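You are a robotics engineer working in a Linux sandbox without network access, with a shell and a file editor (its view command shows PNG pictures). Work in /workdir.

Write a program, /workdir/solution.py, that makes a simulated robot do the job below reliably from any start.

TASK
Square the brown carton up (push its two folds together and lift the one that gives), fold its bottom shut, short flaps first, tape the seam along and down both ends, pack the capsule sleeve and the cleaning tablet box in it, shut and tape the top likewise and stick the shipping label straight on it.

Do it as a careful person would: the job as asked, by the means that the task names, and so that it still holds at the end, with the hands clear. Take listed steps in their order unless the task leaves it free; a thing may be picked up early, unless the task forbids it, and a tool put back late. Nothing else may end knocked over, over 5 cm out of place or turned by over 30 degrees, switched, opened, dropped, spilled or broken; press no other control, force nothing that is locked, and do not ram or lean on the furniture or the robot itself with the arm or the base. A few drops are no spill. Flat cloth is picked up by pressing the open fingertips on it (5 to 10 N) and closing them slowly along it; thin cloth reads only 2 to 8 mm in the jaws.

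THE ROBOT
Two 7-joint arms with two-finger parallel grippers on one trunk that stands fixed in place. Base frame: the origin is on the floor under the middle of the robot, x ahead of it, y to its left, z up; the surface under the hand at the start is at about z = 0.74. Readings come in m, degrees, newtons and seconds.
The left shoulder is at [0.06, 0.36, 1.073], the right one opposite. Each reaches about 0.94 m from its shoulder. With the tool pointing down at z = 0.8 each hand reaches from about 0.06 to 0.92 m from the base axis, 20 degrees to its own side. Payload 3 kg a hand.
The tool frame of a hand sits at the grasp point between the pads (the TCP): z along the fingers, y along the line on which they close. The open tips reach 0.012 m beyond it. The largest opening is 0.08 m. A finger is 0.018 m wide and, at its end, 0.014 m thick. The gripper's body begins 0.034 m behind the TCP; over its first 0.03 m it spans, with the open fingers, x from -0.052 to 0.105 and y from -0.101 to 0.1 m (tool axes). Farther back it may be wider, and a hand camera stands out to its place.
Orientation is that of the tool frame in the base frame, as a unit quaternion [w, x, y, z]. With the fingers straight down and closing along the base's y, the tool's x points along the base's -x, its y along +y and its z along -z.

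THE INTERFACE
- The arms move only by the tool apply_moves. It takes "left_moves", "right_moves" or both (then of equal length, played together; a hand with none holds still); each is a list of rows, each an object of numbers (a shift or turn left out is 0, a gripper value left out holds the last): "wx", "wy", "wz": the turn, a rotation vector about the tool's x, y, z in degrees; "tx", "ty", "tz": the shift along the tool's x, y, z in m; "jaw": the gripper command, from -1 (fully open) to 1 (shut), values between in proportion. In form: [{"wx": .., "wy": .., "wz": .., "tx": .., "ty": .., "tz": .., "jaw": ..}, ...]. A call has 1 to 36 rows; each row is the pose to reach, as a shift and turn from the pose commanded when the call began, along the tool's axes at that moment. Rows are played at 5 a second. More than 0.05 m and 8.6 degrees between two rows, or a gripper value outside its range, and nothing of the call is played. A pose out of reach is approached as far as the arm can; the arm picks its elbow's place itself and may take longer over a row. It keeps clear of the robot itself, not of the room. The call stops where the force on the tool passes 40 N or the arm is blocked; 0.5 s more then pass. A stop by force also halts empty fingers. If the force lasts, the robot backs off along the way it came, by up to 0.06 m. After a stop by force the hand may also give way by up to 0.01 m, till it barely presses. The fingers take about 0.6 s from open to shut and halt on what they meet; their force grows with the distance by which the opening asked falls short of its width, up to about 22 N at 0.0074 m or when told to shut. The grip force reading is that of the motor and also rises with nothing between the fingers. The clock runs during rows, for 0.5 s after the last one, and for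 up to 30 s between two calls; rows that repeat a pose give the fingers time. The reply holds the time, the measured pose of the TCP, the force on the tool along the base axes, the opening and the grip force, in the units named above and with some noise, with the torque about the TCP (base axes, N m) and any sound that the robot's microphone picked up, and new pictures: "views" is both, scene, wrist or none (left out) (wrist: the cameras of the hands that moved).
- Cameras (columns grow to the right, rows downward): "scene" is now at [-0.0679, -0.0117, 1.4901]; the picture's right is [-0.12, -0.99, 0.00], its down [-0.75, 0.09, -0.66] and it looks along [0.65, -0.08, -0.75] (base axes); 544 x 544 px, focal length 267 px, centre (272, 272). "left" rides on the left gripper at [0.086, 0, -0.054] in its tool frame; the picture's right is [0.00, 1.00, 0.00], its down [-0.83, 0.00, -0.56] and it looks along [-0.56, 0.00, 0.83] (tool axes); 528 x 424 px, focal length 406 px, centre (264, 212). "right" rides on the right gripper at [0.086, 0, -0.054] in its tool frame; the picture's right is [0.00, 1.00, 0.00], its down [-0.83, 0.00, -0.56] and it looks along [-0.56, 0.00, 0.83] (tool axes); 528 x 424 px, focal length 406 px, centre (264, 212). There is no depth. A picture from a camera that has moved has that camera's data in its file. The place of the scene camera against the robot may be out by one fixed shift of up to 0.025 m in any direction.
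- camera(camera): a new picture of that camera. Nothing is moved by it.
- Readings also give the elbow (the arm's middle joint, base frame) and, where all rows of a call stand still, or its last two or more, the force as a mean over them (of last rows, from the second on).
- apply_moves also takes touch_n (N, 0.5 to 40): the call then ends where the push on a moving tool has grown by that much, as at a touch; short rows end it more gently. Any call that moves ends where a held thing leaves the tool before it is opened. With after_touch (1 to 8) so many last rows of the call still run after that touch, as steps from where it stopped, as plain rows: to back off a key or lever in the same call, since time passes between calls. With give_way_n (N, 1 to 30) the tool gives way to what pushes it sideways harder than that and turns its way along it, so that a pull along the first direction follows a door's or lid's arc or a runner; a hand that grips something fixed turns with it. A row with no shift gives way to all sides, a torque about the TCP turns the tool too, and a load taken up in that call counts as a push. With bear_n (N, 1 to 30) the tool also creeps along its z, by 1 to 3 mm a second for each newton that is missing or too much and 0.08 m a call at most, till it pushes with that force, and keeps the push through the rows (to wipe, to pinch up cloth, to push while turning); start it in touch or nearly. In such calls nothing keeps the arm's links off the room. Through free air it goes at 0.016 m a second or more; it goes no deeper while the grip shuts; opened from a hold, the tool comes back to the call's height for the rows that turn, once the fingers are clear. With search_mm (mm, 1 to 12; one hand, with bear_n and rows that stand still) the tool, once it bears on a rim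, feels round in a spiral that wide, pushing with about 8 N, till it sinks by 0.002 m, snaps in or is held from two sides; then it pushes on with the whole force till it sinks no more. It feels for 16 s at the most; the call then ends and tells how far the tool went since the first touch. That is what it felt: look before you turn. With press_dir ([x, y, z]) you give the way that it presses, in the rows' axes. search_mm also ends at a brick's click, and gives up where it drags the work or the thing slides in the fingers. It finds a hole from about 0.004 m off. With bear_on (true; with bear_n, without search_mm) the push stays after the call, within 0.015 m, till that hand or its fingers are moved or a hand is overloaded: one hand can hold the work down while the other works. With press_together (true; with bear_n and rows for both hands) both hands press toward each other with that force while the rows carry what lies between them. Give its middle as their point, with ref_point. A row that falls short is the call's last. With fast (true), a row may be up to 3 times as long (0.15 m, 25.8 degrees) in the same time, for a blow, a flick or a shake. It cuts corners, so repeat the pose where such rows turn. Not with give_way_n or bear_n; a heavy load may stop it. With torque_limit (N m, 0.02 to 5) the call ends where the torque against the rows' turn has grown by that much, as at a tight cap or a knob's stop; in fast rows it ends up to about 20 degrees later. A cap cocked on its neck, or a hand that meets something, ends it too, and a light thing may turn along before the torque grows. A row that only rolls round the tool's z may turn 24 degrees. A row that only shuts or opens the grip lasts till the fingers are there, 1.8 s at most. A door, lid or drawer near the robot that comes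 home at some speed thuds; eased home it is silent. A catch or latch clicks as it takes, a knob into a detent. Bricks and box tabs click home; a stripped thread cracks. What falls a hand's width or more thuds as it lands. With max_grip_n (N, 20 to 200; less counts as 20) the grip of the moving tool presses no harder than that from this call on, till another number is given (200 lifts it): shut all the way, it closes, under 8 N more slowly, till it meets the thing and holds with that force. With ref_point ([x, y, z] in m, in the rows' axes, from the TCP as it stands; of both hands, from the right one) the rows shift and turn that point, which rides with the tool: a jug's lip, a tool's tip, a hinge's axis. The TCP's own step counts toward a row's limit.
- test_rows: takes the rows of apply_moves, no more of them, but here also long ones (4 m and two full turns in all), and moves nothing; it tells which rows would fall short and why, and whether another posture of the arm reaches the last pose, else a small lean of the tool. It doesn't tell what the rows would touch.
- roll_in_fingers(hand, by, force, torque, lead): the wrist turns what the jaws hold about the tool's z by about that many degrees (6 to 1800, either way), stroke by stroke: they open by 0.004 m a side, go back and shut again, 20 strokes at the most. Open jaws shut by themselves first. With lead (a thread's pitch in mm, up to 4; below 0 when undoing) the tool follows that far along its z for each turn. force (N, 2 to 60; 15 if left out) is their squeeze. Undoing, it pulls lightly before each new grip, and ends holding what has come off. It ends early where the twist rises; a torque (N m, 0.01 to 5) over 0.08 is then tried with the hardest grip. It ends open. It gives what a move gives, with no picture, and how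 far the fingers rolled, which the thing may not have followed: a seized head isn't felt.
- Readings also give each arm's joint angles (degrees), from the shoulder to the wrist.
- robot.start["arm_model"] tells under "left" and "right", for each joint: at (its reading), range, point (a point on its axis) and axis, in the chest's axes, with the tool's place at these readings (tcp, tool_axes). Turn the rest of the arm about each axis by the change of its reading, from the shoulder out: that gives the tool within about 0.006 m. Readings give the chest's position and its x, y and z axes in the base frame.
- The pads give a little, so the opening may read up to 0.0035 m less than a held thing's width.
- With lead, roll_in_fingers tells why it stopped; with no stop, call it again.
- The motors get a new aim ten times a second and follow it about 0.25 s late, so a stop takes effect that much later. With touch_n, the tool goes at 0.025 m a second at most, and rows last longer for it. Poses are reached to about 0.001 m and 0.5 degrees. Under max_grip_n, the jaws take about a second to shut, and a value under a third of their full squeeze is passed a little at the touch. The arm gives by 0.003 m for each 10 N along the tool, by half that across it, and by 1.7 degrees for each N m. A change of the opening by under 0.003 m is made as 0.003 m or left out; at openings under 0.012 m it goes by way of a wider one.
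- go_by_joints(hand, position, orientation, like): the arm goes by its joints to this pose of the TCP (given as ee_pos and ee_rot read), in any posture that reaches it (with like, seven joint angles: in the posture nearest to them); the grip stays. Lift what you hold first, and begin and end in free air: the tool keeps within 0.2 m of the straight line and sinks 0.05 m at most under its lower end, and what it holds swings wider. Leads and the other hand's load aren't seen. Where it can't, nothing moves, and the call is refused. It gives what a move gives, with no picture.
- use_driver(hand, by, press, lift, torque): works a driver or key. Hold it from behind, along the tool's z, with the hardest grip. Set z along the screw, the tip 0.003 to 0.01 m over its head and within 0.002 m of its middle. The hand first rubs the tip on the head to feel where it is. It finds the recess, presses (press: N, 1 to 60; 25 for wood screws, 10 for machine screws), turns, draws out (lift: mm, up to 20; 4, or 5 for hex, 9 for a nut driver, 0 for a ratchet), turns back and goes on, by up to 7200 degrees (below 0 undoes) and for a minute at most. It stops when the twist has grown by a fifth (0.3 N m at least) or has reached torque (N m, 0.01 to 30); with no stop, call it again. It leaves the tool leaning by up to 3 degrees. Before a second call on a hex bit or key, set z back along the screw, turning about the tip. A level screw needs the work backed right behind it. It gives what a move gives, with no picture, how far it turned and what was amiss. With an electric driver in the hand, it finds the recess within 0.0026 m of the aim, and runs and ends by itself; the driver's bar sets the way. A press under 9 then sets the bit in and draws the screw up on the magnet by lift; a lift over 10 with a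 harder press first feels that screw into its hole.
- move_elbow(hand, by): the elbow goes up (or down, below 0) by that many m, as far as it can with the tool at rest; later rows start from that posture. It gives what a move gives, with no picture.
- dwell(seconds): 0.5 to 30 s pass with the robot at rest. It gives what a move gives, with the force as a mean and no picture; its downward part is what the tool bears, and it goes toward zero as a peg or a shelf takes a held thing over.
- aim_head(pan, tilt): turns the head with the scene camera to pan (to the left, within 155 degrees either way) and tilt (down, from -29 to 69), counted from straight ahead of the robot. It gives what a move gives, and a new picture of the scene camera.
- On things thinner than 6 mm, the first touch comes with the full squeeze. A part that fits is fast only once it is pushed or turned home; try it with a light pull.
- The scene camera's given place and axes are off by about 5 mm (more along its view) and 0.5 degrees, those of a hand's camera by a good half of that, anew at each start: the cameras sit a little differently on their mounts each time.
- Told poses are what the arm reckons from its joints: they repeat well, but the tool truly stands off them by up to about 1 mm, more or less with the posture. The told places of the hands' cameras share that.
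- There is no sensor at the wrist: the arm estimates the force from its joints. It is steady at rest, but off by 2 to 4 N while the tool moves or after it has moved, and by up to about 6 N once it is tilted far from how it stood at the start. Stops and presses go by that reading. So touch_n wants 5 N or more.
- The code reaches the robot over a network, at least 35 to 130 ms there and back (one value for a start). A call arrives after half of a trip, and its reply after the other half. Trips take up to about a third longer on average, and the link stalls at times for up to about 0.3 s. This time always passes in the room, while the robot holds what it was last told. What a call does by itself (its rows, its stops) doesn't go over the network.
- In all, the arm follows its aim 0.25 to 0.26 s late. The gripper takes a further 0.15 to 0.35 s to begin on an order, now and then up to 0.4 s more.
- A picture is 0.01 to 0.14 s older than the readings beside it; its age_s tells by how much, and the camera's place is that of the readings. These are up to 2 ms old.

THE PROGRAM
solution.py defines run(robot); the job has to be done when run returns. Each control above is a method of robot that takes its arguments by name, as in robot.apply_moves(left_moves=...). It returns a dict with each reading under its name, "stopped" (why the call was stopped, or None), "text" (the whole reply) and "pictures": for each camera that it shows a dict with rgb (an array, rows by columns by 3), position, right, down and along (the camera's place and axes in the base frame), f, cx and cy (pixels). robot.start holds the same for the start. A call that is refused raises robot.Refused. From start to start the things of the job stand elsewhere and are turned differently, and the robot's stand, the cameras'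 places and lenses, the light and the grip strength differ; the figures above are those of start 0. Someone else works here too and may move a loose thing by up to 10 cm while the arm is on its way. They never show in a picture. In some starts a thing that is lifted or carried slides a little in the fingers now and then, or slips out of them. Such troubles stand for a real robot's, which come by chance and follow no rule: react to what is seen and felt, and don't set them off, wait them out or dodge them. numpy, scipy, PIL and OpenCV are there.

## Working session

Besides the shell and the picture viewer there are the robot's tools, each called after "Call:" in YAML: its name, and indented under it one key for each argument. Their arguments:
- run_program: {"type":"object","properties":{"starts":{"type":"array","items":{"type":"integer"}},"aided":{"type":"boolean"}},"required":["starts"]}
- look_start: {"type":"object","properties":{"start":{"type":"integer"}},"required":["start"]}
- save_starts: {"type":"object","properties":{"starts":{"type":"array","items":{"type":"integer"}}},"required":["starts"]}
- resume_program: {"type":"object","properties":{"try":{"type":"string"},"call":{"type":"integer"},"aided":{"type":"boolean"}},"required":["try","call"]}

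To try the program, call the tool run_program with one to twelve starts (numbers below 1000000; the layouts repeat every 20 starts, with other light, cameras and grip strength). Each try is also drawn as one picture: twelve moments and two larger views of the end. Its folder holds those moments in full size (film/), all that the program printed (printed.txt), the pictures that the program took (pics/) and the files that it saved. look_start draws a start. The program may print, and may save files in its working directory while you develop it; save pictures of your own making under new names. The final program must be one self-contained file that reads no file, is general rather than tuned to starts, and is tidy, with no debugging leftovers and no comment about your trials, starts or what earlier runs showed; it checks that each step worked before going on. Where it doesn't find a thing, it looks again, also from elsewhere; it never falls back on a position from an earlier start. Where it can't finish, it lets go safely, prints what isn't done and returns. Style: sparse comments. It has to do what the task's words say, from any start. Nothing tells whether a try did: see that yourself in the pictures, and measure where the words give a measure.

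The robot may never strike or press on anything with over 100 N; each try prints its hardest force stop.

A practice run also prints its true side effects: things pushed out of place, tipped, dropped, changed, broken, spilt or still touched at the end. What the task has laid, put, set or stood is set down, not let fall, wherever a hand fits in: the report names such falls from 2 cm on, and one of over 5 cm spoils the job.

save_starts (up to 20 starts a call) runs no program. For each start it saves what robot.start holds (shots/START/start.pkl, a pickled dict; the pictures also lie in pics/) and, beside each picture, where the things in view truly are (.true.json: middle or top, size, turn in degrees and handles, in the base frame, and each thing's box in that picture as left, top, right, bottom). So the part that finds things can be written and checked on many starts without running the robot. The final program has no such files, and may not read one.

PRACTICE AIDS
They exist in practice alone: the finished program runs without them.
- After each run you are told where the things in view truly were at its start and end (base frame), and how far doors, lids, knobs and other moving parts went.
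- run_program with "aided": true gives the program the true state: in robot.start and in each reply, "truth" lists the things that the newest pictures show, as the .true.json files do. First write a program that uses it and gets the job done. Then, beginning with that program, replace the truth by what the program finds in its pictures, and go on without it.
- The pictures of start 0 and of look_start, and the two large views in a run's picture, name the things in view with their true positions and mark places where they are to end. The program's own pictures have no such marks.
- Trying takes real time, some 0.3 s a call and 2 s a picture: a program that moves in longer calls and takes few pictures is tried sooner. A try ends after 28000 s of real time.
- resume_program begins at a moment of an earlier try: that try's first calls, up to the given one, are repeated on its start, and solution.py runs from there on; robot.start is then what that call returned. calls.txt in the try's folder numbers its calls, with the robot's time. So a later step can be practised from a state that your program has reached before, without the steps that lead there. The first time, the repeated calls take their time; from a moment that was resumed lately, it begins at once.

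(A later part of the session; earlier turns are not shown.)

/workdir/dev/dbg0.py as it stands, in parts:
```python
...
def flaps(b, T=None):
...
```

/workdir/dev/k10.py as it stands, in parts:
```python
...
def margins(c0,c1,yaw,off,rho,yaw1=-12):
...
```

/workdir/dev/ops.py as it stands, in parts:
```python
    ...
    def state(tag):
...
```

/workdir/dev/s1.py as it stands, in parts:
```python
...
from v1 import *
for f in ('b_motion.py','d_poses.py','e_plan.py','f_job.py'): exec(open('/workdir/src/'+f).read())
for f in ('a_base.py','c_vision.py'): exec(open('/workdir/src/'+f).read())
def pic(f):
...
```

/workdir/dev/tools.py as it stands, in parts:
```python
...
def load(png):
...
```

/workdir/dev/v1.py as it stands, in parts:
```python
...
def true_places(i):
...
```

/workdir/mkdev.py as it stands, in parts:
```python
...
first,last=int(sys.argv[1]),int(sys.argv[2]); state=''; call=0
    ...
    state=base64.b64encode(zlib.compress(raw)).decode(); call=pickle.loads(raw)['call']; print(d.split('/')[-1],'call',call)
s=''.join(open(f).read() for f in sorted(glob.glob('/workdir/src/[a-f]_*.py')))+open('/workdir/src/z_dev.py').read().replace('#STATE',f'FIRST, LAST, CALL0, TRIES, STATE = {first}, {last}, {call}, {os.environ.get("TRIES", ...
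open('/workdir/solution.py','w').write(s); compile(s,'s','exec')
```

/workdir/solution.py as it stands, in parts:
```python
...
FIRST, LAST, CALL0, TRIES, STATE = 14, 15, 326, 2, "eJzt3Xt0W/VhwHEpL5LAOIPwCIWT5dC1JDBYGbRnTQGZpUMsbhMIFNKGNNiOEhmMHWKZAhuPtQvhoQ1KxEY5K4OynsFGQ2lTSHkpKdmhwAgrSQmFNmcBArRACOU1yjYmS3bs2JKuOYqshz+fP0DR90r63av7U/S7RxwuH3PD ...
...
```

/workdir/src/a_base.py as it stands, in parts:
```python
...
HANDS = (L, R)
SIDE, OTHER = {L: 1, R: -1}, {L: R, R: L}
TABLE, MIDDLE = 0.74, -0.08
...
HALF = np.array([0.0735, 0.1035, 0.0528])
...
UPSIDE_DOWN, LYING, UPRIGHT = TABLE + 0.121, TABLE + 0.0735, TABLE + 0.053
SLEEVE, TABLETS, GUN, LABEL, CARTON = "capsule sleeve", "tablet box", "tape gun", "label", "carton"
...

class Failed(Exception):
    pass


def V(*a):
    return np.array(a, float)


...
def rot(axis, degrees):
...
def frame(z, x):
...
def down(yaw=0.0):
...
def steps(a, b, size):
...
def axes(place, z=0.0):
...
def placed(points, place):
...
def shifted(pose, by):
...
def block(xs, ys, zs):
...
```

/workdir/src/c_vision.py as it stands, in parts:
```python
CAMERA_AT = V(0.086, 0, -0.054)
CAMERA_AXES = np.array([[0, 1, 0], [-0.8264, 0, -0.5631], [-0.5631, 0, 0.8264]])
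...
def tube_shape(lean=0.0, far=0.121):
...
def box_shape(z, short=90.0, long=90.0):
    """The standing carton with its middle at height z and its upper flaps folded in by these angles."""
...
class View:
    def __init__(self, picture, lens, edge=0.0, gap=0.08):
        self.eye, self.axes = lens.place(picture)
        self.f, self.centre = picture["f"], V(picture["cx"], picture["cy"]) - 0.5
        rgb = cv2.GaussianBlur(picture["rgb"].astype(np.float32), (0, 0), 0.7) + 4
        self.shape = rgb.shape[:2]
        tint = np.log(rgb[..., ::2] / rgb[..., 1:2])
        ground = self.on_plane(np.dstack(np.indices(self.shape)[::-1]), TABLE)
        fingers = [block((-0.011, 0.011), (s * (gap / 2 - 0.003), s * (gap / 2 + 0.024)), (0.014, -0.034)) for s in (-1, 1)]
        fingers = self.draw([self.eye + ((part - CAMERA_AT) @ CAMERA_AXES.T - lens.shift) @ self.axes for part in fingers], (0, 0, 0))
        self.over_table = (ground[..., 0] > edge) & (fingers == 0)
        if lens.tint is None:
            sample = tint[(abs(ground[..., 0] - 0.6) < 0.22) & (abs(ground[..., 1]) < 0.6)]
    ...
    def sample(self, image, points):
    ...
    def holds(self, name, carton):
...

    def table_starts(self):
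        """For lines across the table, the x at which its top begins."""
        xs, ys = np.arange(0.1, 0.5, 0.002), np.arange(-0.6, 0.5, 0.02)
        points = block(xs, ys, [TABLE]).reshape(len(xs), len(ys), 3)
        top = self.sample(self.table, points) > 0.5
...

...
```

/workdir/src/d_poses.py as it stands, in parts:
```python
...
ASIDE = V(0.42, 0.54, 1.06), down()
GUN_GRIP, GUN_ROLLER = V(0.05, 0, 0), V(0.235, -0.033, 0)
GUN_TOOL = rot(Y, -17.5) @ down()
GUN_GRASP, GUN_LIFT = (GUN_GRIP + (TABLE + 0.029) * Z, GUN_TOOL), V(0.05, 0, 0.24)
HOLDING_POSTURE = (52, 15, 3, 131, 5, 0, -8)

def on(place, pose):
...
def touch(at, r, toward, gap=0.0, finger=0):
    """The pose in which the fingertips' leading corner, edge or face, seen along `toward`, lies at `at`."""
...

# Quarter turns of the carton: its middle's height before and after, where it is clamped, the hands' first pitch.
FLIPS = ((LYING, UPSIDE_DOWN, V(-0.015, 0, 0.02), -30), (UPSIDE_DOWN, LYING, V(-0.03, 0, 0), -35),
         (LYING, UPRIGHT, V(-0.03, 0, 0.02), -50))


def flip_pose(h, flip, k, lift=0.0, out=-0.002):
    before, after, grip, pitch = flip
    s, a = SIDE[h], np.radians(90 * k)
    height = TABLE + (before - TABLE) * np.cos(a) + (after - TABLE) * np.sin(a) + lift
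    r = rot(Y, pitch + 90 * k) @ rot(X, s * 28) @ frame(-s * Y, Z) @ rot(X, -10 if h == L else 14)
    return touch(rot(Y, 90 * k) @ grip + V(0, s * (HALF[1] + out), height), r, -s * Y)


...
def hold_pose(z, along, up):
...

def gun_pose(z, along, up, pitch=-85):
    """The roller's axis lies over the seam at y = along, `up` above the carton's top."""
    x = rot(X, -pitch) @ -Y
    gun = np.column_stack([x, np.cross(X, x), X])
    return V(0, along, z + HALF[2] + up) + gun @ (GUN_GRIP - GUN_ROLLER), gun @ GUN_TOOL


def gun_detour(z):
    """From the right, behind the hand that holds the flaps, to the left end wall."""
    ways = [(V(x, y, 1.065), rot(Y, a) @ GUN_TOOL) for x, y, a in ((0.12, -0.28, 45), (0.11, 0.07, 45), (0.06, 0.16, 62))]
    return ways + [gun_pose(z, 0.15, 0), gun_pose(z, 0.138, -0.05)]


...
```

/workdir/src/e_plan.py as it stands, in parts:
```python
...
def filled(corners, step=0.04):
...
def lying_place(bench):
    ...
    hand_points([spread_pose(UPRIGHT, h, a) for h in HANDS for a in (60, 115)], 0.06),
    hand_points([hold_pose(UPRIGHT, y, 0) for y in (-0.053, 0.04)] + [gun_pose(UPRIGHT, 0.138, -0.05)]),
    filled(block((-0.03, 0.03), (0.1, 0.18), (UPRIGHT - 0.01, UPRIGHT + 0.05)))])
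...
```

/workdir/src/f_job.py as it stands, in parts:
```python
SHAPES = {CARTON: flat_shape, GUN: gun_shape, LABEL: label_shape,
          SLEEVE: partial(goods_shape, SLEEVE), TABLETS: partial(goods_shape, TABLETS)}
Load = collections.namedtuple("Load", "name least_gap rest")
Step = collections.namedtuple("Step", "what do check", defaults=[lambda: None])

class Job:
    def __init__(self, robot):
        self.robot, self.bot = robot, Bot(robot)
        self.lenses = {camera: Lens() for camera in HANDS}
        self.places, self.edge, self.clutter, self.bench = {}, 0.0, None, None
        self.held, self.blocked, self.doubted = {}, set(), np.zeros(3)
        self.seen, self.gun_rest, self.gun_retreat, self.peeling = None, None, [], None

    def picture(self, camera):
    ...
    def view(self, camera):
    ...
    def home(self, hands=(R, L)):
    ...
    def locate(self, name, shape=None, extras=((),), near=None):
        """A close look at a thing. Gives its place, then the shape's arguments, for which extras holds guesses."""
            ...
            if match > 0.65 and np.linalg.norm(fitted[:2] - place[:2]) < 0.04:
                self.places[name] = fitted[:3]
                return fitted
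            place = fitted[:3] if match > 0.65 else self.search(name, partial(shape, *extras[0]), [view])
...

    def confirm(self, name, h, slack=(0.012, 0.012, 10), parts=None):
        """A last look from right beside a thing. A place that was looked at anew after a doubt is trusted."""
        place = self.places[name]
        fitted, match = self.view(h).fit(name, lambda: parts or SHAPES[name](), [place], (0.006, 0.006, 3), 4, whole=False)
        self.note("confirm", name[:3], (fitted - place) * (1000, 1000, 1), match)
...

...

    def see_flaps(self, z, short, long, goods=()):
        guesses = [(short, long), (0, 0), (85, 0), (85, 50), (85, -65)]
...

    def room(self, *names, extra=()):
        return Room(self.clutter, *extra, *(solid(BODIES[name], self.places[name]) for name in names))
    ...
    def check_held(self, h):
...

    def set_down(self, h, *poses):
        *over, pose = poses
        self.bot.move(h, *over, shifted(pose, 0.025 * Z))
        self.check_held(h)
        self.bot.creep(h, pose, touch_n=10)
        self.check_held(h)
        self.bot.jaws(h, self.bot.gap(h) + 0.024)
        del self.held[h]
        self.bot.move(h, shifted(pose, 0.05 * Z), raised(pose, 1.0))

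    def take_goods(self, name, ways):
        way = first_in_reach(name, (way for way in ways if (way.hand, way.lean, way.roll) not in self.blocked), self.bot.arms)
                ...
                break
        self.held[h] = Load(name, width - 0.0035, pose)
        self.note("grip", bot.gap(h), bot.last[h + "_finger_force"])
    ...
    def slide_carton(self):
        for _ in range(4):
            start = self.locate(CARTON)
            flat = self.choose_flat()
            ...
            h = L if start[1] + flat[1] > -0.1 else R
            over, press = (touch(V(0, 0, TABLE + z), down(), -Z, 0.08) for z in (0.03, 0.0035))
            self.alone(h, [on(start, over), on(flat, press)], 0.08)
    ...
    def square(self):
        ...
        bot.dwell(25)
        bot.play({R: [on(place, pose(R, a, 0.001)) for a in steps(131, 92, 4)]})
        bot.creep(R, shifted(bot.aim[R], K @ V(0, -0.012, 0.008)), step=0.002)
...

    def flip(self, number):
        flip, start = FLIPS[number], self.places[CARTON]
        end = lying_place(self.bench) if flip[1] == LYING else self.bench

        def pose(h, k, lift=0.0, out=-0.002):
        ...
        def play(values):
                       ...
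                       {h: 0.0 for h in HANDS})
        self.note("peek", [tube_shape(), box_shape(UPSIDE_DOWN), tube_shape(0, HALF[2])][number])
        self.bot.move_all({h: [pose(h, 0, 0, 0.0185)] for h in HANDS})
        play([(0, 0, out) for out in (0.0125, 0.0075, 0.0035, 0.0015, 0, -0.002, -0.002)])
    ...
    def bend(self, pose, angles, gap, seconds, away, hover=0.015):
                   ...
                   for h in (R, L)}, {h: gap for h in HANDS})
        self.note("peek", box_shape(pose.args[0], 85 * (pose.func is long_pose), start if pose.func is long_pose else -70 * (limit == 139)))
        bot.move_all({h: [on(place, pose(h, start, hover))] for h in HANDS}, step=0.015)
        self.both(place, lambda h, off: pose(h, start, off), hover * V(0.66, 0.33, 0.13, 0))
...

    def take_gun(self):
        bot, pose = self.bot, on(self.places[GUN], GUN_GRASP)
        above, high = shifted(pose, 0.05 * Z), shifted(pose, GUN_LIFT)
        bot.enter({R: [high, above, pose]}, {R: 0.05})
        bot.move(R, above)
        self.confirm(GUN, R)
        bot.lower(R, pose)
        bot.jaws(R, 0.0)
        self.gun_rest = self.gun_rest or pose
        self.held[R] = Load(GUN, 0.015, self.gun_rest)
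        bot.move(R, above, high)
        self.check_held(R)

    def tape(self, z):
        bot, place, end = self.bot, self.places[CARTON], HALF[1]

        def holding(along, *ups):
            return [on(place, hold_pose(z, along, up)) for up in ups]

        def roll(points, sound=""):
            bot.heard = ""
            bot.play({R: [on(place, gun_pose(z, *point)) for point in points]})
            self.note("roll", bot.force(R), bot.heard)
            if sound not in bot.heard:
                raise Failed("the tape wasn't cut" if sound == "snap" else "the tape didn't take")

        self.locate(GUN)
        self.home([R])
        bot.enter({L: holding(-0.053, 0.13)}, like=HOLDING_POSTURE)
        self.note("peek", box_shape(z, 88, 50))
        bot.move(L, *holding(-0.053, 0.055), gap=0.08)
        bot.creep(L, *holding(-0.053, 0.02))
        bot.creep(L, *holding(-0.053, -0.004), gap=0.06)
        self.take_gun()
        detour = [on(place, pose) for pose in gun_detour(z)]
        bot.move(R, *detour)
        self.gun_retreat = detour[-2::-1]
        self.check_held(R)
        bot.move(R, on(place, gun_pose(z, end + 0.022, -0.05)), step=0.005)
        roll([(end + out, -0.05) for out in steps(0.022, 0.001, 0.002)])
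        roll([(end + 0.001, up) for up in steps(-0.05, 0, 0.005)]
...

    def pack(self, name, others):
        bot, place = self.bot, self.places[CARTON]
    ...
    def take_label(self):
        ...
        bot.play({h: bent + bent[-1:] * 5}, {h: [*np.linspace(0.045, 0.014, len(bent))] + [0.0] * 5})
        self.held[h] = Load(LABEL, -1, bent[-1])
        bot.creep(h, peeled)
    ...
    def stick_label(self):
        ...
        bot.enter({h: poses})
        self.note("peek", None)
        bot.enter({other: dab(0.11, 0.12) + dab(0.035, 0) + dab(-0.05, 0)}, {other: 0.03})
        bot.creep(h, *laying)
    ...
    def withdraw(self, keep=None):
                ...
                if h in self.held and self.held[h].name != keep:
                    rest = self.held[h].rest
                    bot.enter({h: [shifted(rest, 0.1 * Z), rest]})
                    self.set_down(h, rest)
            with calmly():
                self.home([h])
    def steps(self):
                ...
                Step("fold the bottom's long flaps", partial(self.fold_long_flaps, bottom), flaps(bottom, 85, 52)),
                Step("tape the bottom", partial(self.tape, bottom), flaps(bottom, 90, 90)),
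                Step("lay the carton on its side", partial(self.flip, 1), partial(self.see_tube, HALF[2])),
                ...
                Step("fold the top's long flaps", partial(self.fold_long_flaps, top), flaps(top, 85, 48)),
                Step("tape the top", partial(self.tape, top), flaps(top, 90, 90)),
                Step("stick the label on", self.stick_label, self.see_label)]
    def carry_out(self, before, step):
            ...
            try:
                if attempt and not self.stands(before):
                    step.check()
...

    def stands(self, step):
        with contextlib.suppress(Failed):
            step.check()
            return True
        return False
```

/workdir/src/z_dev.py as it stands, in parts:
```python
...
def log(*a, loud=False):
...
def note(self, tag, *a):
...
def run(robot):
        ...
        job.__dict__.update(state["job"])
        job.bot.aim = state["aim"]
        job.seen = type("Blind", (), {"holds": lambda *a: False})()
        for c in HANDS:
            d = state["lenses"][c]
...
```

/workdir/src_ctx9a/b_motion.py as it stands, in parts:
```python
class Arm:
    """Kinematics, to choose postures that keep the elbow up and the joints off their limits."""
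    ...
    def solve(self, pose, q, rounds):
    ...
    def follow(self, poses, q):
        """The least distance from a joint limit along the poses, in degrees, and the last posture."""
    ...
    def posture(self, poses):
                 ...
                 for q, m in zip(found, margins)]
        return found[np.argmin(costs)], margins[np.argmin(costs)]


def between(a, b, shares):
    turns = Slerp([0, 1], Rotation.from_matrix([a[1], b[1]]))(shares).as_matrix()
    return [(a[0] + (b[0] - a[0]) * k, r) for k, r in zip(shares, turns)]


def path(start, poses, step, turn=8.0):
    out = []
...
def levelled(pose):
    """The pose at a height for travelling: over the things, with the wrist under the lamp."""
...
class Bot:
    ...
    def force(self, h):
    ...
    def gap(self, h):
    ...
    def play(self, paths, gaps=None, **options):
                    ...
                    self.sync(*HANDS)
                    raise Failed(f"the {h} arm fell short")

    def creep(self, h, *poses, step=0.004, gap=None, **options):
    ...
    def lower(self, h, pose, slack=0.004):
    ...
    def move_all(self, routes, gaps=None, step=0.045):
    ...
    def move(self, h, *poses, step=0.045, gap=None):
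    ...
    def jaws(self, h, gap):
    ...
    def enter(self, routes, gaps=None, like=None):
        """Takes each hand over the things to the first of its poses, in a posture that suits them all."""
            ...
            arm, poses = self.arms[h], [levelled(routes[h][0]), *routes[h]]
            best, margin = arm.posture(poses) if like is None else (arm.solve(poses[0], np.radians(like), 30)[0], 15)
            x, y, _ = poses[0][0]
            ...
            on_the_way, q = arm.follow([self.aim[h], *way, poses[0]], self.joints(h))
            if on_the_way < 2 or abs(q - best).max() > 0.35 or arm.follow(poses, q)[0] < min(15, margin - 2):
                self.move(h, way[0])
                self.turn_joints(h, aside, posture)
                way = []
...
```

```bash
cd /workdir
cat dev/m1.py | head -20; cat > dev/k8.py <<'E'
import pickle,glob,sys
exec(''.join(open(f).read() for f in sorted(glob.glob('/workdir/src/[a-f]_*.py'))))
np.set_printoptions(precision=3,suppress=True,linewidth=200)
st=pickle.load(open('/workdir/runs/100_start121/state14.pkl','rb'))
arm=Arm(st['start']['arm_model'][L],np.array(st['start']['chest position']))
print(np.degrees(arm.low).round(),np.degrees(arm.high).round())
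def pts(arm,q):
    r, t, points,sp = np.eye(3), np.zeros(3), [],[]
    for point, axis, angle in zip(arm.points, arm.axes, np.degrees(q - arm.q0)):
        points.append(r @ point + t); sp.append(r@axis)
        m = rot(r@axis, angle)
        r, t = m @ r, m @ (t - points[-1]) + points[-1]
    return np.array(points),np.array(sp)
for bench in ((0.413,-0.044,5),(0.425,-0.055,1),(0.44,-0.165,-3),(0.46,-0.165,-8)):
  for z in (UPRIGHT,UPSIDE_DOWN):
    pose=on(bench,hold_pose(z,-0.053,-0.004)); o,K=axes(bench,z+HALF[2]); print(bench,z)
    for j7 in (-30,-10,10,30):
        q=np.radians(HOLDING_POSTURE)
        for _ in range(30):
            q[6]=np.radians(j7); q,miss=arm.solve(pose,q,15)
        P,S=pts(arm,q)
        m,q2=arm.follow([pose,levelled(pose)],q)
        print('  ',np.degrees(q).round(),'J6',(K.T@(P[5]-o)),(K.T@S[5]).round(2),'elbow',P[3].round(2),'entry',round(m),np.degrees(q2).round())
E
python dev/k8.py; cd dev; python - <<'E'
from m1 import *
print([tuple(true_places(i)[GUN].round(2)) for i in range(20)])
E
```

```text
from s1 import *
s0=start(0); ARM={h:Arm(s0['arm_model'][h],np.array(s0['chest position'])) for h in HANDS}
class FakeBot: arms=ARM
def job_of(fs):
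    views,edge,P=views_of(fs); j=Job.__new__(Job); j.edge=edge; j.bot=FakeBot()
    j.places={n:max((v.search(n,sh) for v in views),key=lambda r:r[0])[1] for n,sh in SHAPES.items()}
    j.clutter=clutter(views,j.places); j.views=views; return j
def cached(i,fs):
    f=f'/tmp/job{i}.pkl'; import os
    if not os.path.exists(f):
        j=job_of(fs); pickle.dump((j.edge,j.places,fs),open(f,'wb'))
    edge,places,_=pickle.load(open(f,'rb')); views,_,_=views_of(fs); j=Job.__new__(Job); j.edge=edge; j.bot=FakeBot(); j.places=places; j.clutter=clutter(views,places); return j
S_=3
def px(p): return np.int32(np.c_[(0.65-p[:,1])*100*S_,(0.95-p[:,0])*100*S_])
def base(j):
    h=j.clutter.sum(2); im=np.dstack([np.uint8(255-h*8)]*3)[::-1,::-1]; im=cv2.resize(im,None,fx=S_,fy=S_,interpolation=0)
    cv2.line(im,(0,int((0.95-j.edge)*100*S_)),(500,int((0.95-j.edge)*100*S_)),(0,0,255)); return im
COL={CARTON:(200,130,50),GUN:(220,0,0),LABEL:(0,160,0),SLEEVE:(160,0,200),TABLETS:(0,120,255)}
def draw(im,name,place,fill=True,parts=None):
    for part in parts or BODIES[name]:
[-164.  -99. -164.   35. -164.  -33. -209.] [164.  99. 164. 174. 164. 179. 119.]
(0.413, -0.044, 5) 0.793
   [ 80.  27. -19. 131.  54.  -4. -30.] J6 [-0.146  0.031  0.158] [ 0.3   0.92 -0.23] elbow [0.12 0.16 1.32] entry 21 [143.  14. -89. 135.  21.  19.  -1.]
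   [ 75.  25. -16. 135.  31.  -6. -10.] J6 [-0.132  0.057  0.153] [ 0.59  0.8  -0.08] elbow [0.14 0.17 1.33] entry 20 [144.   6. -92. 136.  -2.  17.  15.]
   [ 73.  24. -18. 137.   8.  -7.  10.] J6 [-0.11   0.079  0.153] [0.81 0.59 0.08] elbow [0.14 0.17 1.33] entry 26 [107.  -0. -56. 135. -18.  18.  27.]
   [ 71.  24. -21. 136. -16.  -7.  30.] J6 [-0.084  0.093  0.158] [0.92 0.3  0.23] elbow [0.15 0.18 1.33] entry 26 [ 73.  -0. -22. 135. -17.  18.  27.]
(0.413, -0.044, 5) 0.861
   [115.  27. -56. 133.  60.  11. -30.] J6 [-0.146  0.031  0.158] [ 0.3   0.92 -0.23] elbow [0.05 0.17 1.33] entry 22 [142.  22. -89. 133.  38.  22. -13.]
   [ 99.  19. -41. 136.  32.   4. -10.] J6 [-0.132  0.057  0.153] [ 0.59  0.8  -0.08] elbow [0.09 0.19 1.35] entry 20 [143.   9. -90. 136.   7.  17.   9.]
   [ 86.  15. -32. 138.   7.   2.  10.] J6 [-0.11   0.079  0.153] [0.81 0.59 0.08] elbow [0.11 0.21 1.36] entry 35 [109.  -0. -58. 135. -18.  18.  27.]
   [ 71.  13. -20. 137. -19.   3.  30.] J6 [-0.083  0.093  0.158] [0.92 0.3  0.23] elbow [0.14 0.23 1.36] entry 35 [ 71.  -0. -19. 135. -17.  18.  26.]
(0.425, -0.055, 1) 0.793
   [ 73.  27. -13. 130.  48.  -4. -30.] J6 [-0.146  0.031  0.158] [ 0.3   0.92 -0.23] elbow [0.14 0.16 1.32] entry 29 [129.   8. -76. 133.  10.  18.   2.]
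   [ 68.  26. -11. 133.  25.  -6. -10.] J6 [-0.132  0.057  0.153] [ 0.59  0.8  -0.08] elbow [0.15 0.17 1.32] entry 27 [108.   3. -57. 133.  -4.  17.  12.]
   [ 65.  25. -12. 134.   1.  -6.  10.] J6 [-0.11   0.079  0.153] [0.81 0.59 0.08] elbow [0.16 0.18 1.33] entry 27 [ 79.   2. -27. 133.  -9.  17.  16.]
   [ 62.  25. -14. 133. -22.  -6.  30.] J6 [-0.084  0.093  0.158] [0.92 0.3  0.23] elbow [0.17 0.19 1.33] entry 27 [ 50.   2.   1. 133. -12.  18.  18.]
(0.425, -0.055, 1) 0.861
   [104.  23. -45. 131.  52.   9. -30.] J6 [-0.146  0.031  0.158] [ 0.3   0.92 -0.23] elbow [0.08 0.17 1.34] entry 30 [134.  15. -81. 132.  26.  20. -10.]
   [ 86.  18. -30. 134.  26.   4. -10.] J6 [-0.132  0.057  0.153] [ 0.59  0.8  -0.08] elbow [0.11 0.2  1.35] entry 36 [114.   4. -62. 133.  -2.  17.  11.]
   [ 71.  15. -19. 136.   0.   2.  10.] J6 [-0.11   0.079  0.153] [0.81 0.59 0.08] elbow [0.14 0.22 1.36] entry 35 [ 80.   2. -28. 133.  -9.  17.  16.]
   [ 53.  15.  -4. 134. -25.   3.  30.] J6 [-0.084  0.093  0.158] [0.92 0.3  0.23] elbow [0.16 0.24 1.36] entry 36 [ 45.   2.   6. 133. -12.  18.  18.]
(0.44, -0.165, -3) 0.793
   [ 92.  43. -33. 109.  57.  12. -30.] J6 [-0.146  0.031  0.158] [ 0.3   0.92 -0.23] elbow [0.09 0.09 1.26] entry 45 [110.  29. -56. 111.  37.  28. -14.]
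   [ 77.  37. -18. 112.  28.   5. -10.] J6 [-0.132  0.057  0.153] [ 0.59  0.8  -0.08] elbow [0.14 0.12 1.28] entry 38 [ 92.  21. -37. 112.  16.  24.  -0.]
   [ 67.  36. -10. 114.   2.   4.  10.] J6 [-0.11   0.079  0.153] [0.81 0.59 0.08] elbow [0.17 0.14 1.28] entry 36 [ 71.  17. -15. 113.  -1.  23.  11.]
   [ 57.  35.  -3. 113. -23.   5.  30.] J6 [-0.084  0.093  0.158] [0.92 0.3  0.23] elbow [0.2  0.15 1.28] entry 38 [ 49.  17.   8. 112. -15.  24.  21.]
(0.44, -0.165, -3) 0.861
   [107.  42. -51. 110.  60.  23. -29.] J6 [-0.145  0.032  0.158] [ 0.31  0.92 -0.23] elbow [0.05 0.1  1.27] entry 48 [116.  35. -64. 110.  48.  32. -20.]
   [ 86.  31. -28. 114.  29.  13. -10.] J6 [-0.132  0.057  0.153] [ 0.59  0.8  -0.08] elbow [0.11 0.14 1.31] entry 46 [ 96.  22. -40. 112.  19.  24.  -3.]
   [ 69.  27. -12. 115.   2.  11.  10.] J6 [-0.11   0.079  0.153] [0.81 0.59 0.08] elbow [0.15 0.16 1.32] entry 43 [ 72.  17. -15. 113.  -1.  23.  11.]
   [ 50.  27.   5. 114. -26.  12.  30.] J6 [-0.084  0.093  0.158] [0.92 0.3  0.23] elbow [0.19 0.19 1.32] entry 45 [ 45.  17.  13. 112. -18.  24.  23.]
(0.46, -0.165, -8) 0.793
   [ 78.  39. -20. 109.  45.   9. -30.] J6 [-0.146  0.031  0.158] [ 0.3   0.92 -0.23] elbow [0.14 0.11 1.27] entry 42 [ 95.  23. -41. 110.  27.  26. -15.]
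   [ 65.  37.  -8. 111.  18.   5. -10.] J6 [-0.132  0.057  0.153] [ 0.59  0.8  -0.08] elbow [0.18 0.13 1.28] entry 37 [ 74.  19. -19. 111.  10.  23.  -4.]
   [ 56.  36.  -1. 112.  -8.   4.  10.] J6 [-0.11   0.079  0.153] [0.8  0.59 0.08] elbow [0.2  0.15 1.28] entry 37 [ 53.  18.   3. 111.  -5.  23.   7.]
   [ 44.  37.   9. 110. -34.   7.  30.] J6 [-0.084  0.093  0.158] [0.92 0.3  0.23] elbow [0.23 0.17 1.28] entry 39 [ 31.  20.  26. 110. -21.  25.  17.]
(0.46, -0.165, -8) 0.861
   [ 92.  35. -36. 110.  48.  18. -30.] J6 [-0.146  0.031  0.158] [ 0.3   0.92 -0.23] elbow [0.1  0.12 1.29] entry 51 [101.  26. -48. 109.  35.  28. -20.]
   [ 71.  29. -15. 113.  18.  12. -10.] J6 [-0.132  0.057  0.153] [ 0.59  0.8  -0.08] elbow [0.15 0.16 1.31] entry 44 [ 77.  19. -22. 111.  12.  24.  -5.]
   [ 53.  28.   2. 113.  -9.  11.  10.] J6 [-0.11   0.079  0.153] [0.8  0.59 0.08] elbow [0.19 0.18 1.31] entry 44 [ 51.  18.   5. 111.  -6.  23.   8.]
   [ 33.  30.  21. 111. -37.  15.  30.] J6 [-0.084  0.093  0.158] [0.92 0.3  0.23] elbow [0.23 0.21 1.31] entry 48 [ 25.  21.  32. 110. -26.  26.  20.]Traceback (most recent call last):
  File "<stdin>", line 2, in <module>
KeyError: 'tape gun'
```

```bash
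cd /workdir/dev; python - <<'E'
from m1 import *
for i in range(20):
    t=true_places(i); print(i, t[GUN].round(2) if GUN in t else None, end='; ')
print()
def dense(pose,gap):
    pts=np.vstack([filled(block((-0.022,0.022),(-0.103,0.103),(-0.034,-0.11)),0.008),filled(block((0.02,0.108),(-0.013,0.013),(-0.05,-0.082)),0.008)])
    return pose[0]+pts@pose[1].T
from scipy.spatial import cKDTree
left=dense(hold_pose(UPRIGHT,-0.053,-0.004),0.06); T=cKDTree(left)
for a in ((0.1045,-0.044,-85),(0.1045,-0.044,-95),(0.1045,-0.044,-100),(0.1195,-0.042,-110),(0.0685,0.0095,-85)):
    print(a, T.query(dense(gun_pose(UPRIGHT,*a),0.02))[0].min().round(3), (gun_pose(UPRIGHT,*a)[0]-(UPRIGHT+HALF[2])*Z).round(3))
E
```

```text
0 [ 0.47 -0.48 -1.  ]; 1 None; 2 [ 0.36 -0.52 -1.  ]; 3 None; 4 [ 0.47 -0.39 -3.  ]; 5 [ 0.4  -0.49  2.  ]; 6 [ 0.49 -0.44  0.  ]; 7 [ 0.35 -0.44  5.  ]; 8 [ 0.45 -0.35  4.  ]; 9 [ 0.37 -0.46 10.  ]; 10 [ 0.42 -0.46 10.  ]; 11 [ 0.42 -0.51 10.  ]; 12 None; 13 [ 0.34 -0.49 16.  ]; 14 [ 0.42 -0.46 10.  ]; 15 [ 0.34 -0.43  2.  ]; 16 [ 0.46 -0.33 -9.  ]; 17 [ 0.49 -0.4  -3.  ]; 18 None; 19 [ 0.48 -0.36  3.  ]; 
(0.1045, -0.044, -85) 0.022 [0.    0.153 0.137]
(0.1045, -0.044, -95) 0.006 [0.    0.121 0.143]
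(0.1045, -0.044, -100) 0.002 [0.    0.105 0.144]
(0.1195, -0.042, -110) 0.003 [0.    0.087 0.143]
(0.0685, 0.0095, -85) 0.069 [0.    0.117 0.191]
```

```bash
cd /workdir; grep -H "SLID\|MOVED" runs/09[3-9]*/log.txt runs/100*/log.txt | sed 's/runs.//; s/.log.txt//' | cut -c1-150 | head -70
```

```text
093_start102:  SLID 194 cap [45. -0. 42.] [51. -1. 31.] -88.0 17
093_start102:  SLID 195 cap [51. -1. 31.] [48.  1. 53.] -87.0 0
093_start102:  SLID 210 tab [27.  1. 31.] [13. -4. 55.] -96.0 0
093_start112:  SLID 19 tab [29.  2. 30.] [27.  2. 35.] 60.0 0
094_start103:  MOVED carton calls 69 80 t198 [ 0.448 -0.005  0.742] [ 0.349 -0.063  0.861] tcp 0.37>0.33
094_start103:  SLID 190 cap [45. -1. 42.] [52. -0. 32.] -91.0 17
094_start103:  SLID 191 cap [52. -0. 32.] [48. -1. 54.] -93.0 0
094_start103:  SLID 209 tab [29.  1. 31.] [20. -1. 56.] 85.0 0
094_start106:  SLID 29 cap [-1.  0. 16.] [-0. -0. 20.] 30.0 0
094_start106:  SLID 186 cap [47.  0. 42.] [54.  0. 31.] -93.0 16
094_start106:  SLID 187 cap [54.  0. 31.] [50. -1. 52.] -94.0 0
094_start106:  SLID 201 tab [28.  2. 31.] [23.  2. 57.] -94.0 0
094_start106:  MOVED leaflet calls 222 279 t799 [ 0.81  -0.038  0.873] [0.728 0.71  0.873] tcp 0.23>0.40
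094_start112:  SLID 19 tab [-0. -1. 13.] [-0. -4. 18.] 90.0 0
094_start112:  MOVED carton calls 63 74 t189 [ 0.502 -0.041  0.742] [ 0.358 -0.092  0.861] tcp 0.38>0.34
094_start112:  SLID 124 gun [-40.  17.  13.] [-39.  26.  11.] 77.0 88
094_start112:  SLID 126 gun [-39.  26.  11.] [-43.  21.   9.] -4.0 85
094_start112:  SLID 127 gun [-43.  21.   9.] [-45.  32.   6.] 77.0 82
094_start112:  SLID 128 gun [-45.  32.   6.] [-52.  27.   2.] 70.0 80
094_start112:  SLID 129 gun [-52.  27.   2.] [-55.  23.   1.] 67.0 79
094_start112:  SLID 130 gun [-55.  23.   1.] [-59.  15.  -2.] 61.0 77
094_start112:  SLID 133 gun [-59.  15.  -2.] [-54.  17.  30.] 0.0 8
094_start112:  SLID 134 gun [-54.  17.  30.] [-58.  17.  22.] 0.0 0
094_start117:  SLID 21 tab [ 0. -2. 13.] [-0. -3. 18.] -30.0 0
094_start117:  SLID 178 cap [44.  0. 42.] [51. -0. 31.] 88.0 17
094_start117:  SLID 179 cap [51. -0. 31.] [47. -1. 53.] 87.0 0
094_start117:  SLID 194 tab [29.  1. 30.] [21.  3. 56.] -86.0 0
100_start120:  SLID 33 cap [-1. -3. 16.] [-1. -5. 19.] 60.0 0
100_start120:  SLID 148 gun [-43.  17.  14.] [-33.  32.  10.] 84.0 83
100_start120:  SLID 149 gun [-33.  32.  10.] [-47.  10.  11.] 82.0 89
100_start120:  SLID 150 gun [-47.  10.  11.] [-45.  16.  12.] 80.0 88
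100_start120:  SLID 208 cap [44. -0. 41.] [51. -1. 31.] 88.0 17
100_start121:  SLID 276 cap [45.  1. 42.] [53.  0. 31.] 89.0 16
100_start122:  SLID 224 cap [44. -0. 42.] [52. -0. 31.] -93.0 16
100_start124:  SLID 213 cap [44.  1. 42.] [52. -0. 31.] -92.0 16
```

```bash
cd /workdir && cp -r src src_ctx10a && python - <<'E'
import re
def sub(f,a,b,n=1):
    s=open(f).read(); assert s.count(a)>=1,(f,a); 
    if n==1: assert s.count(a)==1,(f,a,s.count(a))
    open(f,'w').write(s.replace(a,b))
A,B,C,D,E_,F=[f'src/{n}.py' for n in ('a_base','b_motion','c_vision','d_poses','e_plan','f_job')]
sub(A,'''class Failed(Exception):
    pass
''','''class Failed(Exception):
    pass


class FellShort(Failed):
    pass
''')
sub(B,'raise Failed(f"the {h} arm fell short")','raise FellShort(f"the {h} arm fell short")')
sub(B,'''        return found[np.argmin(costs)], margins[np.argmin(costs)]
''','''        return found[np.argmin(costs)], margins[np.argmin(costs)]

    def leading_to(self, poses, like):
        """The posture at poses[0] from which the arm gets to the last pose with its hand rolled as in `like`."""
        q = np.radians(like)
        for _ in range(10):
            q = self.solve(poses[-1], np.r_[q[:6], np.radians(like[6])], 15)[0]
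        return self.follow(poses[::-1], q)[::-1]
''')
sub(B,'(arm.solve(poses[0], np.radians(like), 30)[0], 15)','arm.leading_to(poses, like)')
sub(B,'''            if on_the_way < 2 or abs(q - best).max() > 0.35 or arm.follow(poses, q)[0] < min(15, margin - 2):
                self.move(h, way[0])
''','''            if on_the_way < 2 or abs(q - best).max() > (0.1 if like else 0.35) or arm.follow(poses, q)[0] < min(15, margin - 2):
                with contextlib.suppress(FellShort):
                    self.move(h, way[0])
''')
sub(C,'''    def table_starts(self):''','''    def tape_contrast(self, carton, side, z):
        """How much the middle of an end wall differs in colour from its flanks at this height."""
        def colour(xs):
            points = placed(block(xs, [side * HALF[1]], z + np.linspace(-0.005, 0.005, 11)), carton)
            return np.log(self.sample(self.rgb, points[None])[0].mean(0))

        middle, flank = np.linspace(-0.01, 0.01, 21), np.linspace(0.04, 0.055, 16)
        return np.linalg.norm(colour(middle) - (colour(flank) + colour(-flank)) / 2)

    def table_starts(self):''')
sub(C,'rgb = cv2.GaussianBlur(picture["rgb"].astype(np.float32), (0, 0), 0.7) + 4','self.rgb = rgb = cv2.GaussianBlur(picture["rgb"].astype(np.float32), (0, 0), 0.7) + 4')
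sub(D,'GUN_GRIP, GUN_ROLLER = V(0.05, 0, 0)','GUN_GRIP, GUN_ROLLER = V(0.056, 0, 0)')
sub(D,'GUN_GRASP, GUN_LIFT = (GUN_GRIP + (TABLE + 0.029) * Z, GUN_TOOL), V(0.05, 0, 0.24)','GUN_GRASP = GUN_GRIP + (TABLE + 0.029) * Z, GUN_TOOL')
sub(D,'HOLDING_POSTURE = (52, 15, 3, 131, 5, 0, -8)','HOLDING_POSTURE = (70, 25, -15, 125, 25, 0, -10)')
sub(D,'''# Quarter turns of the carton: its middle's height before and after, where it is clamped, the hands' first pitch.
FLIPS = ((LYING, UPSIDE_DOWN, V(-0.015, 0, 0.02), -30), (UPSIDE_DOWN, LYING, V(-0.03, 0, 0), -35),
         (LYING, UPRIGHT, V(-0.03, 0, 0.02), -50))


def flip_pose(h, flip, k, lift=0.0, out=-0.002):
    before, after, grip, pitch = flip
    s, a = SIDE[h], np.radians(90 * k)
    height = TABLE + (before - TABLE) * np.cos(a) + (after - TABLE) * np.sin(a) + lift
    r = rot(Y, pitch + 90 * k) @ rot(X, s * 28) @ frame(-s * Y, Z) @ rot(X, -10 if h == L else 14)
    return touch(rot(Y, 90 * k) @ grip + V(0, s * (HALF[1] + out), height), r, -s * Y)
''','''# Quarter turns of the carton: its middle's height before and after, where it is clamped, the hands' first pitch.
FLIPS = ((LYING, UPSIDE_DOWN, V(-0.015, 0, 0.02), -30), (UPSIDE_DOWN, LYING, V(-0.03, 0, 0), -35),
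         (LYING, UPRIGHT, V(-0.03, 0, 0.02), -50))


def flip_pose(h, flip, k, lift=0.0, out=-0.002):
    before, after, grip, pitch = flip
    s, a = SIDE[h], 90 * k * (before != after)
    height = TABLE + (before - TABLE) * np.cos(np.radians(a)) + (after - TABLE) * np.sin(np.radians(a)) + lift
    r = rot(Y, pitch + a) @ rot(X, s * 28) @ frame(-s * Y, Z) @ rot(X, -10 if h == L else 14)
    return touch(rot(Y, a) @ grip + V(0, s * (HALF[1] + out), height), r, -s * Y)
''')
sub(D,'''def gun_pose(z, along, up, pitch=-85):
    """The roller's axis lies over the seam at y = along, `up` above the carton's top."""
    x = rot(X, -pitch) @ -Y
    gun = np.column_stack([x, np.cross(X, x), X])
    return V(0, along, z + HALF[2] + up) + gun @ (GUN_GRIP - GUN_ROLLER), gun @ GUN_TOOL
''','''def gun_pose(z, along, up, pitch=-85, slid=0.0):
    """The roller's axis lies over the seam at y = along, `up` above the carton's top."""
    x = rot(X, -pitch) @ -Y
    gun = np.column_stack([x, np.cross(X, x), X])
    return V(0, along, z + HALF[2] + up) + gun @ (GUN_GRIP - GUN_ROLLER - slid * X), gun @ GUN_TOOL
''')
sub(D,'''gun_pose(z, 0.138, -0.05)]
''','''gun_pose(z, 0.138, -0.045)]


def end_view(h, z):
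    r = rot(X, -20 * SIDE[h]) @ down(-90 * SIDE[h])
    return V(0, SIDE[h] * HALF[1], z + 0.02) - r @ (0.2 * CAMERA_AXES[2] + CAMERA_AT), r
''')
sub(E_,'gun_pose(UPRIGHT, 0.138, -0.05)','gun_pose(UPRIGHT, 0.138, -0.045)')

sub(F,'Load = collections.namedtuple("Load", "name least_gap rest")','Load = collections.namedtuple("Load", "name least_gap way_back")')
sub(F,'''Step = collections.namedtuple("Step", "what do check", defaults=[lambda: None])''','''Step = collections.namedtuple("Step", "what do check ready", defaults=[lambda: None, None])''')
sub(F,'self.places, self.edge, self.clutter, self.bench = {}, 0.0, None, None','self.places, self.shapes, self.edge, self.clutter, self.bench = {}, {}, 0.0, None, None')
sub(F,'self.seen, self.gun_rest, self.gun_retreat, self.peeling = None, None, [], None','self.seen, self.gun_rest, self.gun_retreat, self.strips, self.peeling = None, None, [], [], None')
sub(F,'self.places[name] = fitted[:3]\n','self.places[name], self.shapes[name] = fitted[:3], shape(*fitted[3:])\n')
sub(F,'slack=(0.012, 0.012, 10), parts=None)','slack=(0.014, 0.014, 10))')
sub(F,'lambda: parts or SHAPES[name]()','lambda: self.shapes[name]')
s=open(F).read()
a=s.index('    def see_flaps'); b=s.index('    def room(')
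s=s[:a]+'''    def see_flaps(self, z, short, long, goods=(), slack=22):
        """Checks the standing carton, and puts it back on its spot if it has strayed."""
        find = partial(self.locate, CARTON, partial(box_shape, z), [(short, long), (0, 0), (85, 0), (85, 50), (85, -65)])
        *place, short_is, long_is = find()
        if (short_is > 12) != (short > 12) or abs(long_is - long) > slack:
            raise Failed("the flaps don't stand as they should")
        if np.any(abs(place - self.bench) > (0.016, 0.016, 6)):
            self.flip((z, z, 0.035 * Z, 0))
            find()
        for name in goods:
            if not self.seen.holds(name, self.places[CARTON]):
                raise Failed(f"the {name} isn't in the carton")

    def see_tape(self, z):
        self.see_flaps(z, 90, 90)
        place = self.places[CARTON]
        self.bot.enter({h: [on(place, end_view(h, z))] for h in HANDS})
        contrast = [self.view(h).tape_contrast(place, SIDE[h], z + HALF[2] - 0.033) for h in HANDS]
        self.note("tails", tuple(contrast))
        if min(contrast) < 0.08 and self.strips.count(z) < 2:
            raise Failed("the tape doesn't run down both ends")

'''+s[b:]
a=s.index('    def set_down'); b=s.index('    def take_goods')
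s=s[:a]+'''    def set_down(self, h, *poses):
        *over, pose = poses
        self.bot.move(h, *over, shifted(pose, 0.05 * Z), shifted(pose, 0.025 * Z))
        self.check_held(h)
        self.bot.creep(h, pose, touch_n=10)
        self.check_held(h)
        self.bot.jaws(h, self.bot.gap(h) + 0.024)
        del self.held[h]
        self.bot.move(h, shifted(pose, 0.05 * Z), over[-1])

'''+s[b:]
a=s.index('    def take_gun'); b=s.index('    def pack(')
s=s[:a]+'''    def take_gun(self):
        bot, pose = self.bot, on(self.places[GUN], GUN_GRASP)
        above, high = shifted(pose, 0.05 * Z), shifted(pose, V(max(0.04, 0.49 - pose[0][0]), 0, 0.24))
        bot.enter({R: [high, above, pose]}, {R: 0.05})
        bot.move(R, above)
        self.confirm(GUN, R)
        bot.lower(R, pose)
        bot.jaws(R, 0.0)
        self.gun_rest = self.gun_rest or (high, pose)
        self.held[R] = Load(GUN, 0.015, self.gun_rest)
        bot.move(R, above, high)
        self.check_held(R)

    def tape(self, z):
        """The left hand holds the flaps down; the gun rolls up the left end, along the seam and down the right end."""
        bot, place, end, slid = self.bot, self.places[CARTON], HALF[1], 0.0

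        def holding(along, *ups):
            return [on(place, hold_pose(z, along, up)) for up in ups]

        def roll(points):
            bot.heard = ""
            bot.play({R: [on(place, gun_pose(z, *point, slid=slid)) for point in points]})
            self.note("roll", bot.force(R), bot.heard)
            self.check_held(R)
            return bot.heard

        self.locate(GUN)
        self.home([R])
        bot.enter({L: holding(-0.053, 0.13, 0)}, like=HOLDING_POSTURE)
        self.confirm(CARTON, L)
        bot.move(L, *holding(-0.053, 0.055), gap=0.08)
        bot.creep(L, *holding(-0.053, 0.02))
        bot.creep(L, *holding(-0.053, -0.004), gap=0.06)
        self.note("hold", bot.last["left_joint angles"], bot.force(L), bot.last["right_finger_force"])
        self.take_gun()
        detour = [on(place, pose) for pose in gun_detour(z)]
        bot.move(R, *detour)
        self.gun_retreat = detour[-2::-1]
        self.note("gun", bot.last["right_joint angles"], bot.last["right_finger_force"])
        for deep in (0, 0.003, 0.006, 0.009):
            if "rip" in roll([(end + out - deep, -0.045) for out in steps(0.03, 0, 0.003)]
                             + [(end - deep, up) for up in steps(-0.045, -0.02, 0.004)]):
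                break
            roll([(end + 0.03, -0.02), (end + 0.03, -0.045)])
        else:
            raise Failed("the tape didn't take")
        roll([(end + np.interp(up, (0, 0.015), (0, 0.005)) - deep, up) for up in steps(-0.02, 0.027, 0.004)]
             + [(end - s - deep, 0.027) for s in (0, 0.005, 0.01)] + [(end - 0.01 - deep, 0.025)])
        rest = bot.force(R)[2]
        for up in steps(0.025, 0, 0.0015):
            bot.play({R: [on(place, gun_pose(z, end - 0.01 - deep, up))]})
            if bot.force(R)[2] > rest + 7:
                slid = up - 0.012
                break
        self.note("slid", slid, bot.force(R)[2] - rest)
        if "rip" not in roll([(end - s, 0.0095) for s in steps(0.01 + deep, 0.05, 0.003)]):
            raise Failed("the tape didn't take")
        bot.creep(L, *holding(-0.053, 0.02), step=0.005)
        bot.move(L, on(place, shifted(hold_pose(z, -0.05, 0.04), -0.11 * X)))
        self.gun_retreat = [on(place, gun_pose(z, -end - 0.13, 0.05, -110))]
        roll([(end - s, 0.0095, np.interp(s, (0.05, 0.19), (-85, -130))) for s in steps(0.05, 0.2, 0.006)])
        bot.move(L, *holding(0.04, 0.04, 0.008))
        bot.creep(L, *holding(0.04, -0.003))
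        roll([(-end - out, 0.0095, -130) for out in steps(-0.007, 0.024, 0.004)]
             + [(-end - 0.024, 0.0095 - 0.0145 * k, -130 - 30 * k) for k in steps(0, 1, 0.15)]
             + [(-end - out, -0.005, -160) for out in steps(0.024, 0.004, 0.003)])
        roll([(-end - 0.004, up, -160) for up in steps(-0.005, -0.042, 0.004)])
        if "snap" not in roll([(-end - out, -0.042, np.interp(out, (0.02, 0.06), (-160, -141))) for out in steps(0.004, 0.13, 0.008)]):
            raise Failed("the tape wasn't cut")
        self.strips.append(z)
        bot.move_all({R: self.gun_retreat, L: holding(0.04, 0.1)})
        self.gun_retreat = []
        self.set_down(R, *self.gun_rest)
        self.gun_rest = None

'''+s[b:]
open(F,'w').write(s)
sub(F,'Load(name, width - 0.0035, pose)','Load(name, width - 0.0035, (lifted, pose))')
sub(F,'Load(LABEL, -1, bent[-1])','Load(LABEL, -1, (lifted, bent[-1]))')
sub(F,'''                    rest = self.held[h].rest
                    bot.enter({h: [shifted(rest, 0.1 * Z), rest]})
                    self.set_down(h, rest)
''','''                    bot.enter({h: self.held[h].way_back})
                    self.set_down(h, *self.held[h].way_back)
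''')
sub(F,'''        for _ in range(4):
            start = self.locate(CARTON)''','''        for height in (0.0085, 0.0075, 0.007, 0.0065):
            start = self.locate(CARTON)''')
sub(F,'for z in (0.03, 0.0035))','for z in (0.03, height))')
sub(F,'steps(131, 92, 4)','steps(131, 94.5, 4)')
sub(F,'''    def flip(self, number):
        flip, start = FLIPS[number], self.places[CARTON]
        end = lying_place(self.bench) if flip[1] == LYING else self.bench
''','''    def flip(self, flip):
        start, end = self.places[CARTON], lying_place(self.bench) if flip[1] == LYING else self.bench
''')
sub(F,'''        self.note("peek", [tube_shape(), box_shape(UPSIDE_DOWN), tube_shape(0, HALF[2])][number])
''','''        self.confirm(CARTON, L)
''')
sub(F,'''        self.note("peek", box_shape(pose.args[0], 85 * (pose.func is long_pose), start if pose.func is long_pose else -70 * (limit == 139)))
''','''        self.confirm(CARTON, L)
''')
sub(F,'''        self.note("peek", None)
''','')
for k in range(3): sub(F,f'partial(self.flip, {k})',f'partial(self.flip, FLIPS[{k}])')
sub(F,'partial(self.tape, bottom), flaps(bottom, 90, 90))','partial(self.tape, bottom), partial(self.see_tape, bottom), flaps(bottom, 85, 65, slack=35))')
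sub(F,'partial(self.tape, top), flaps(top, 90, 90))','partial(self.tape, top), partial(self.see_tape, top), flaps(top, 85, 65, slack=35))')
s=open(F).read()
s=s.replace('not self.stands(before)','not self.passes(step.ready or before.check)').replace('''    def stands(self, step):
        with contextlib.suppress(Failed):
            step.check()
''','''    def passes(self, check):
        with contextlib.suppress(Failed):
            check()
''')
open(F,'w').write(s)
sub('src/z_dev.py','''        job.bot.aim = state["aim"]
''','''        job.bot.aim = state["aim"]
        job.shapes = job.shapes or {CARTON: box_shape(UPRIGHT if FIRST > 8 else UPSIDE_DOWN, 85, 48)}
''')
E
./mkdev.py 14 15 100_start121
```

```text
100_start121 call 326
```

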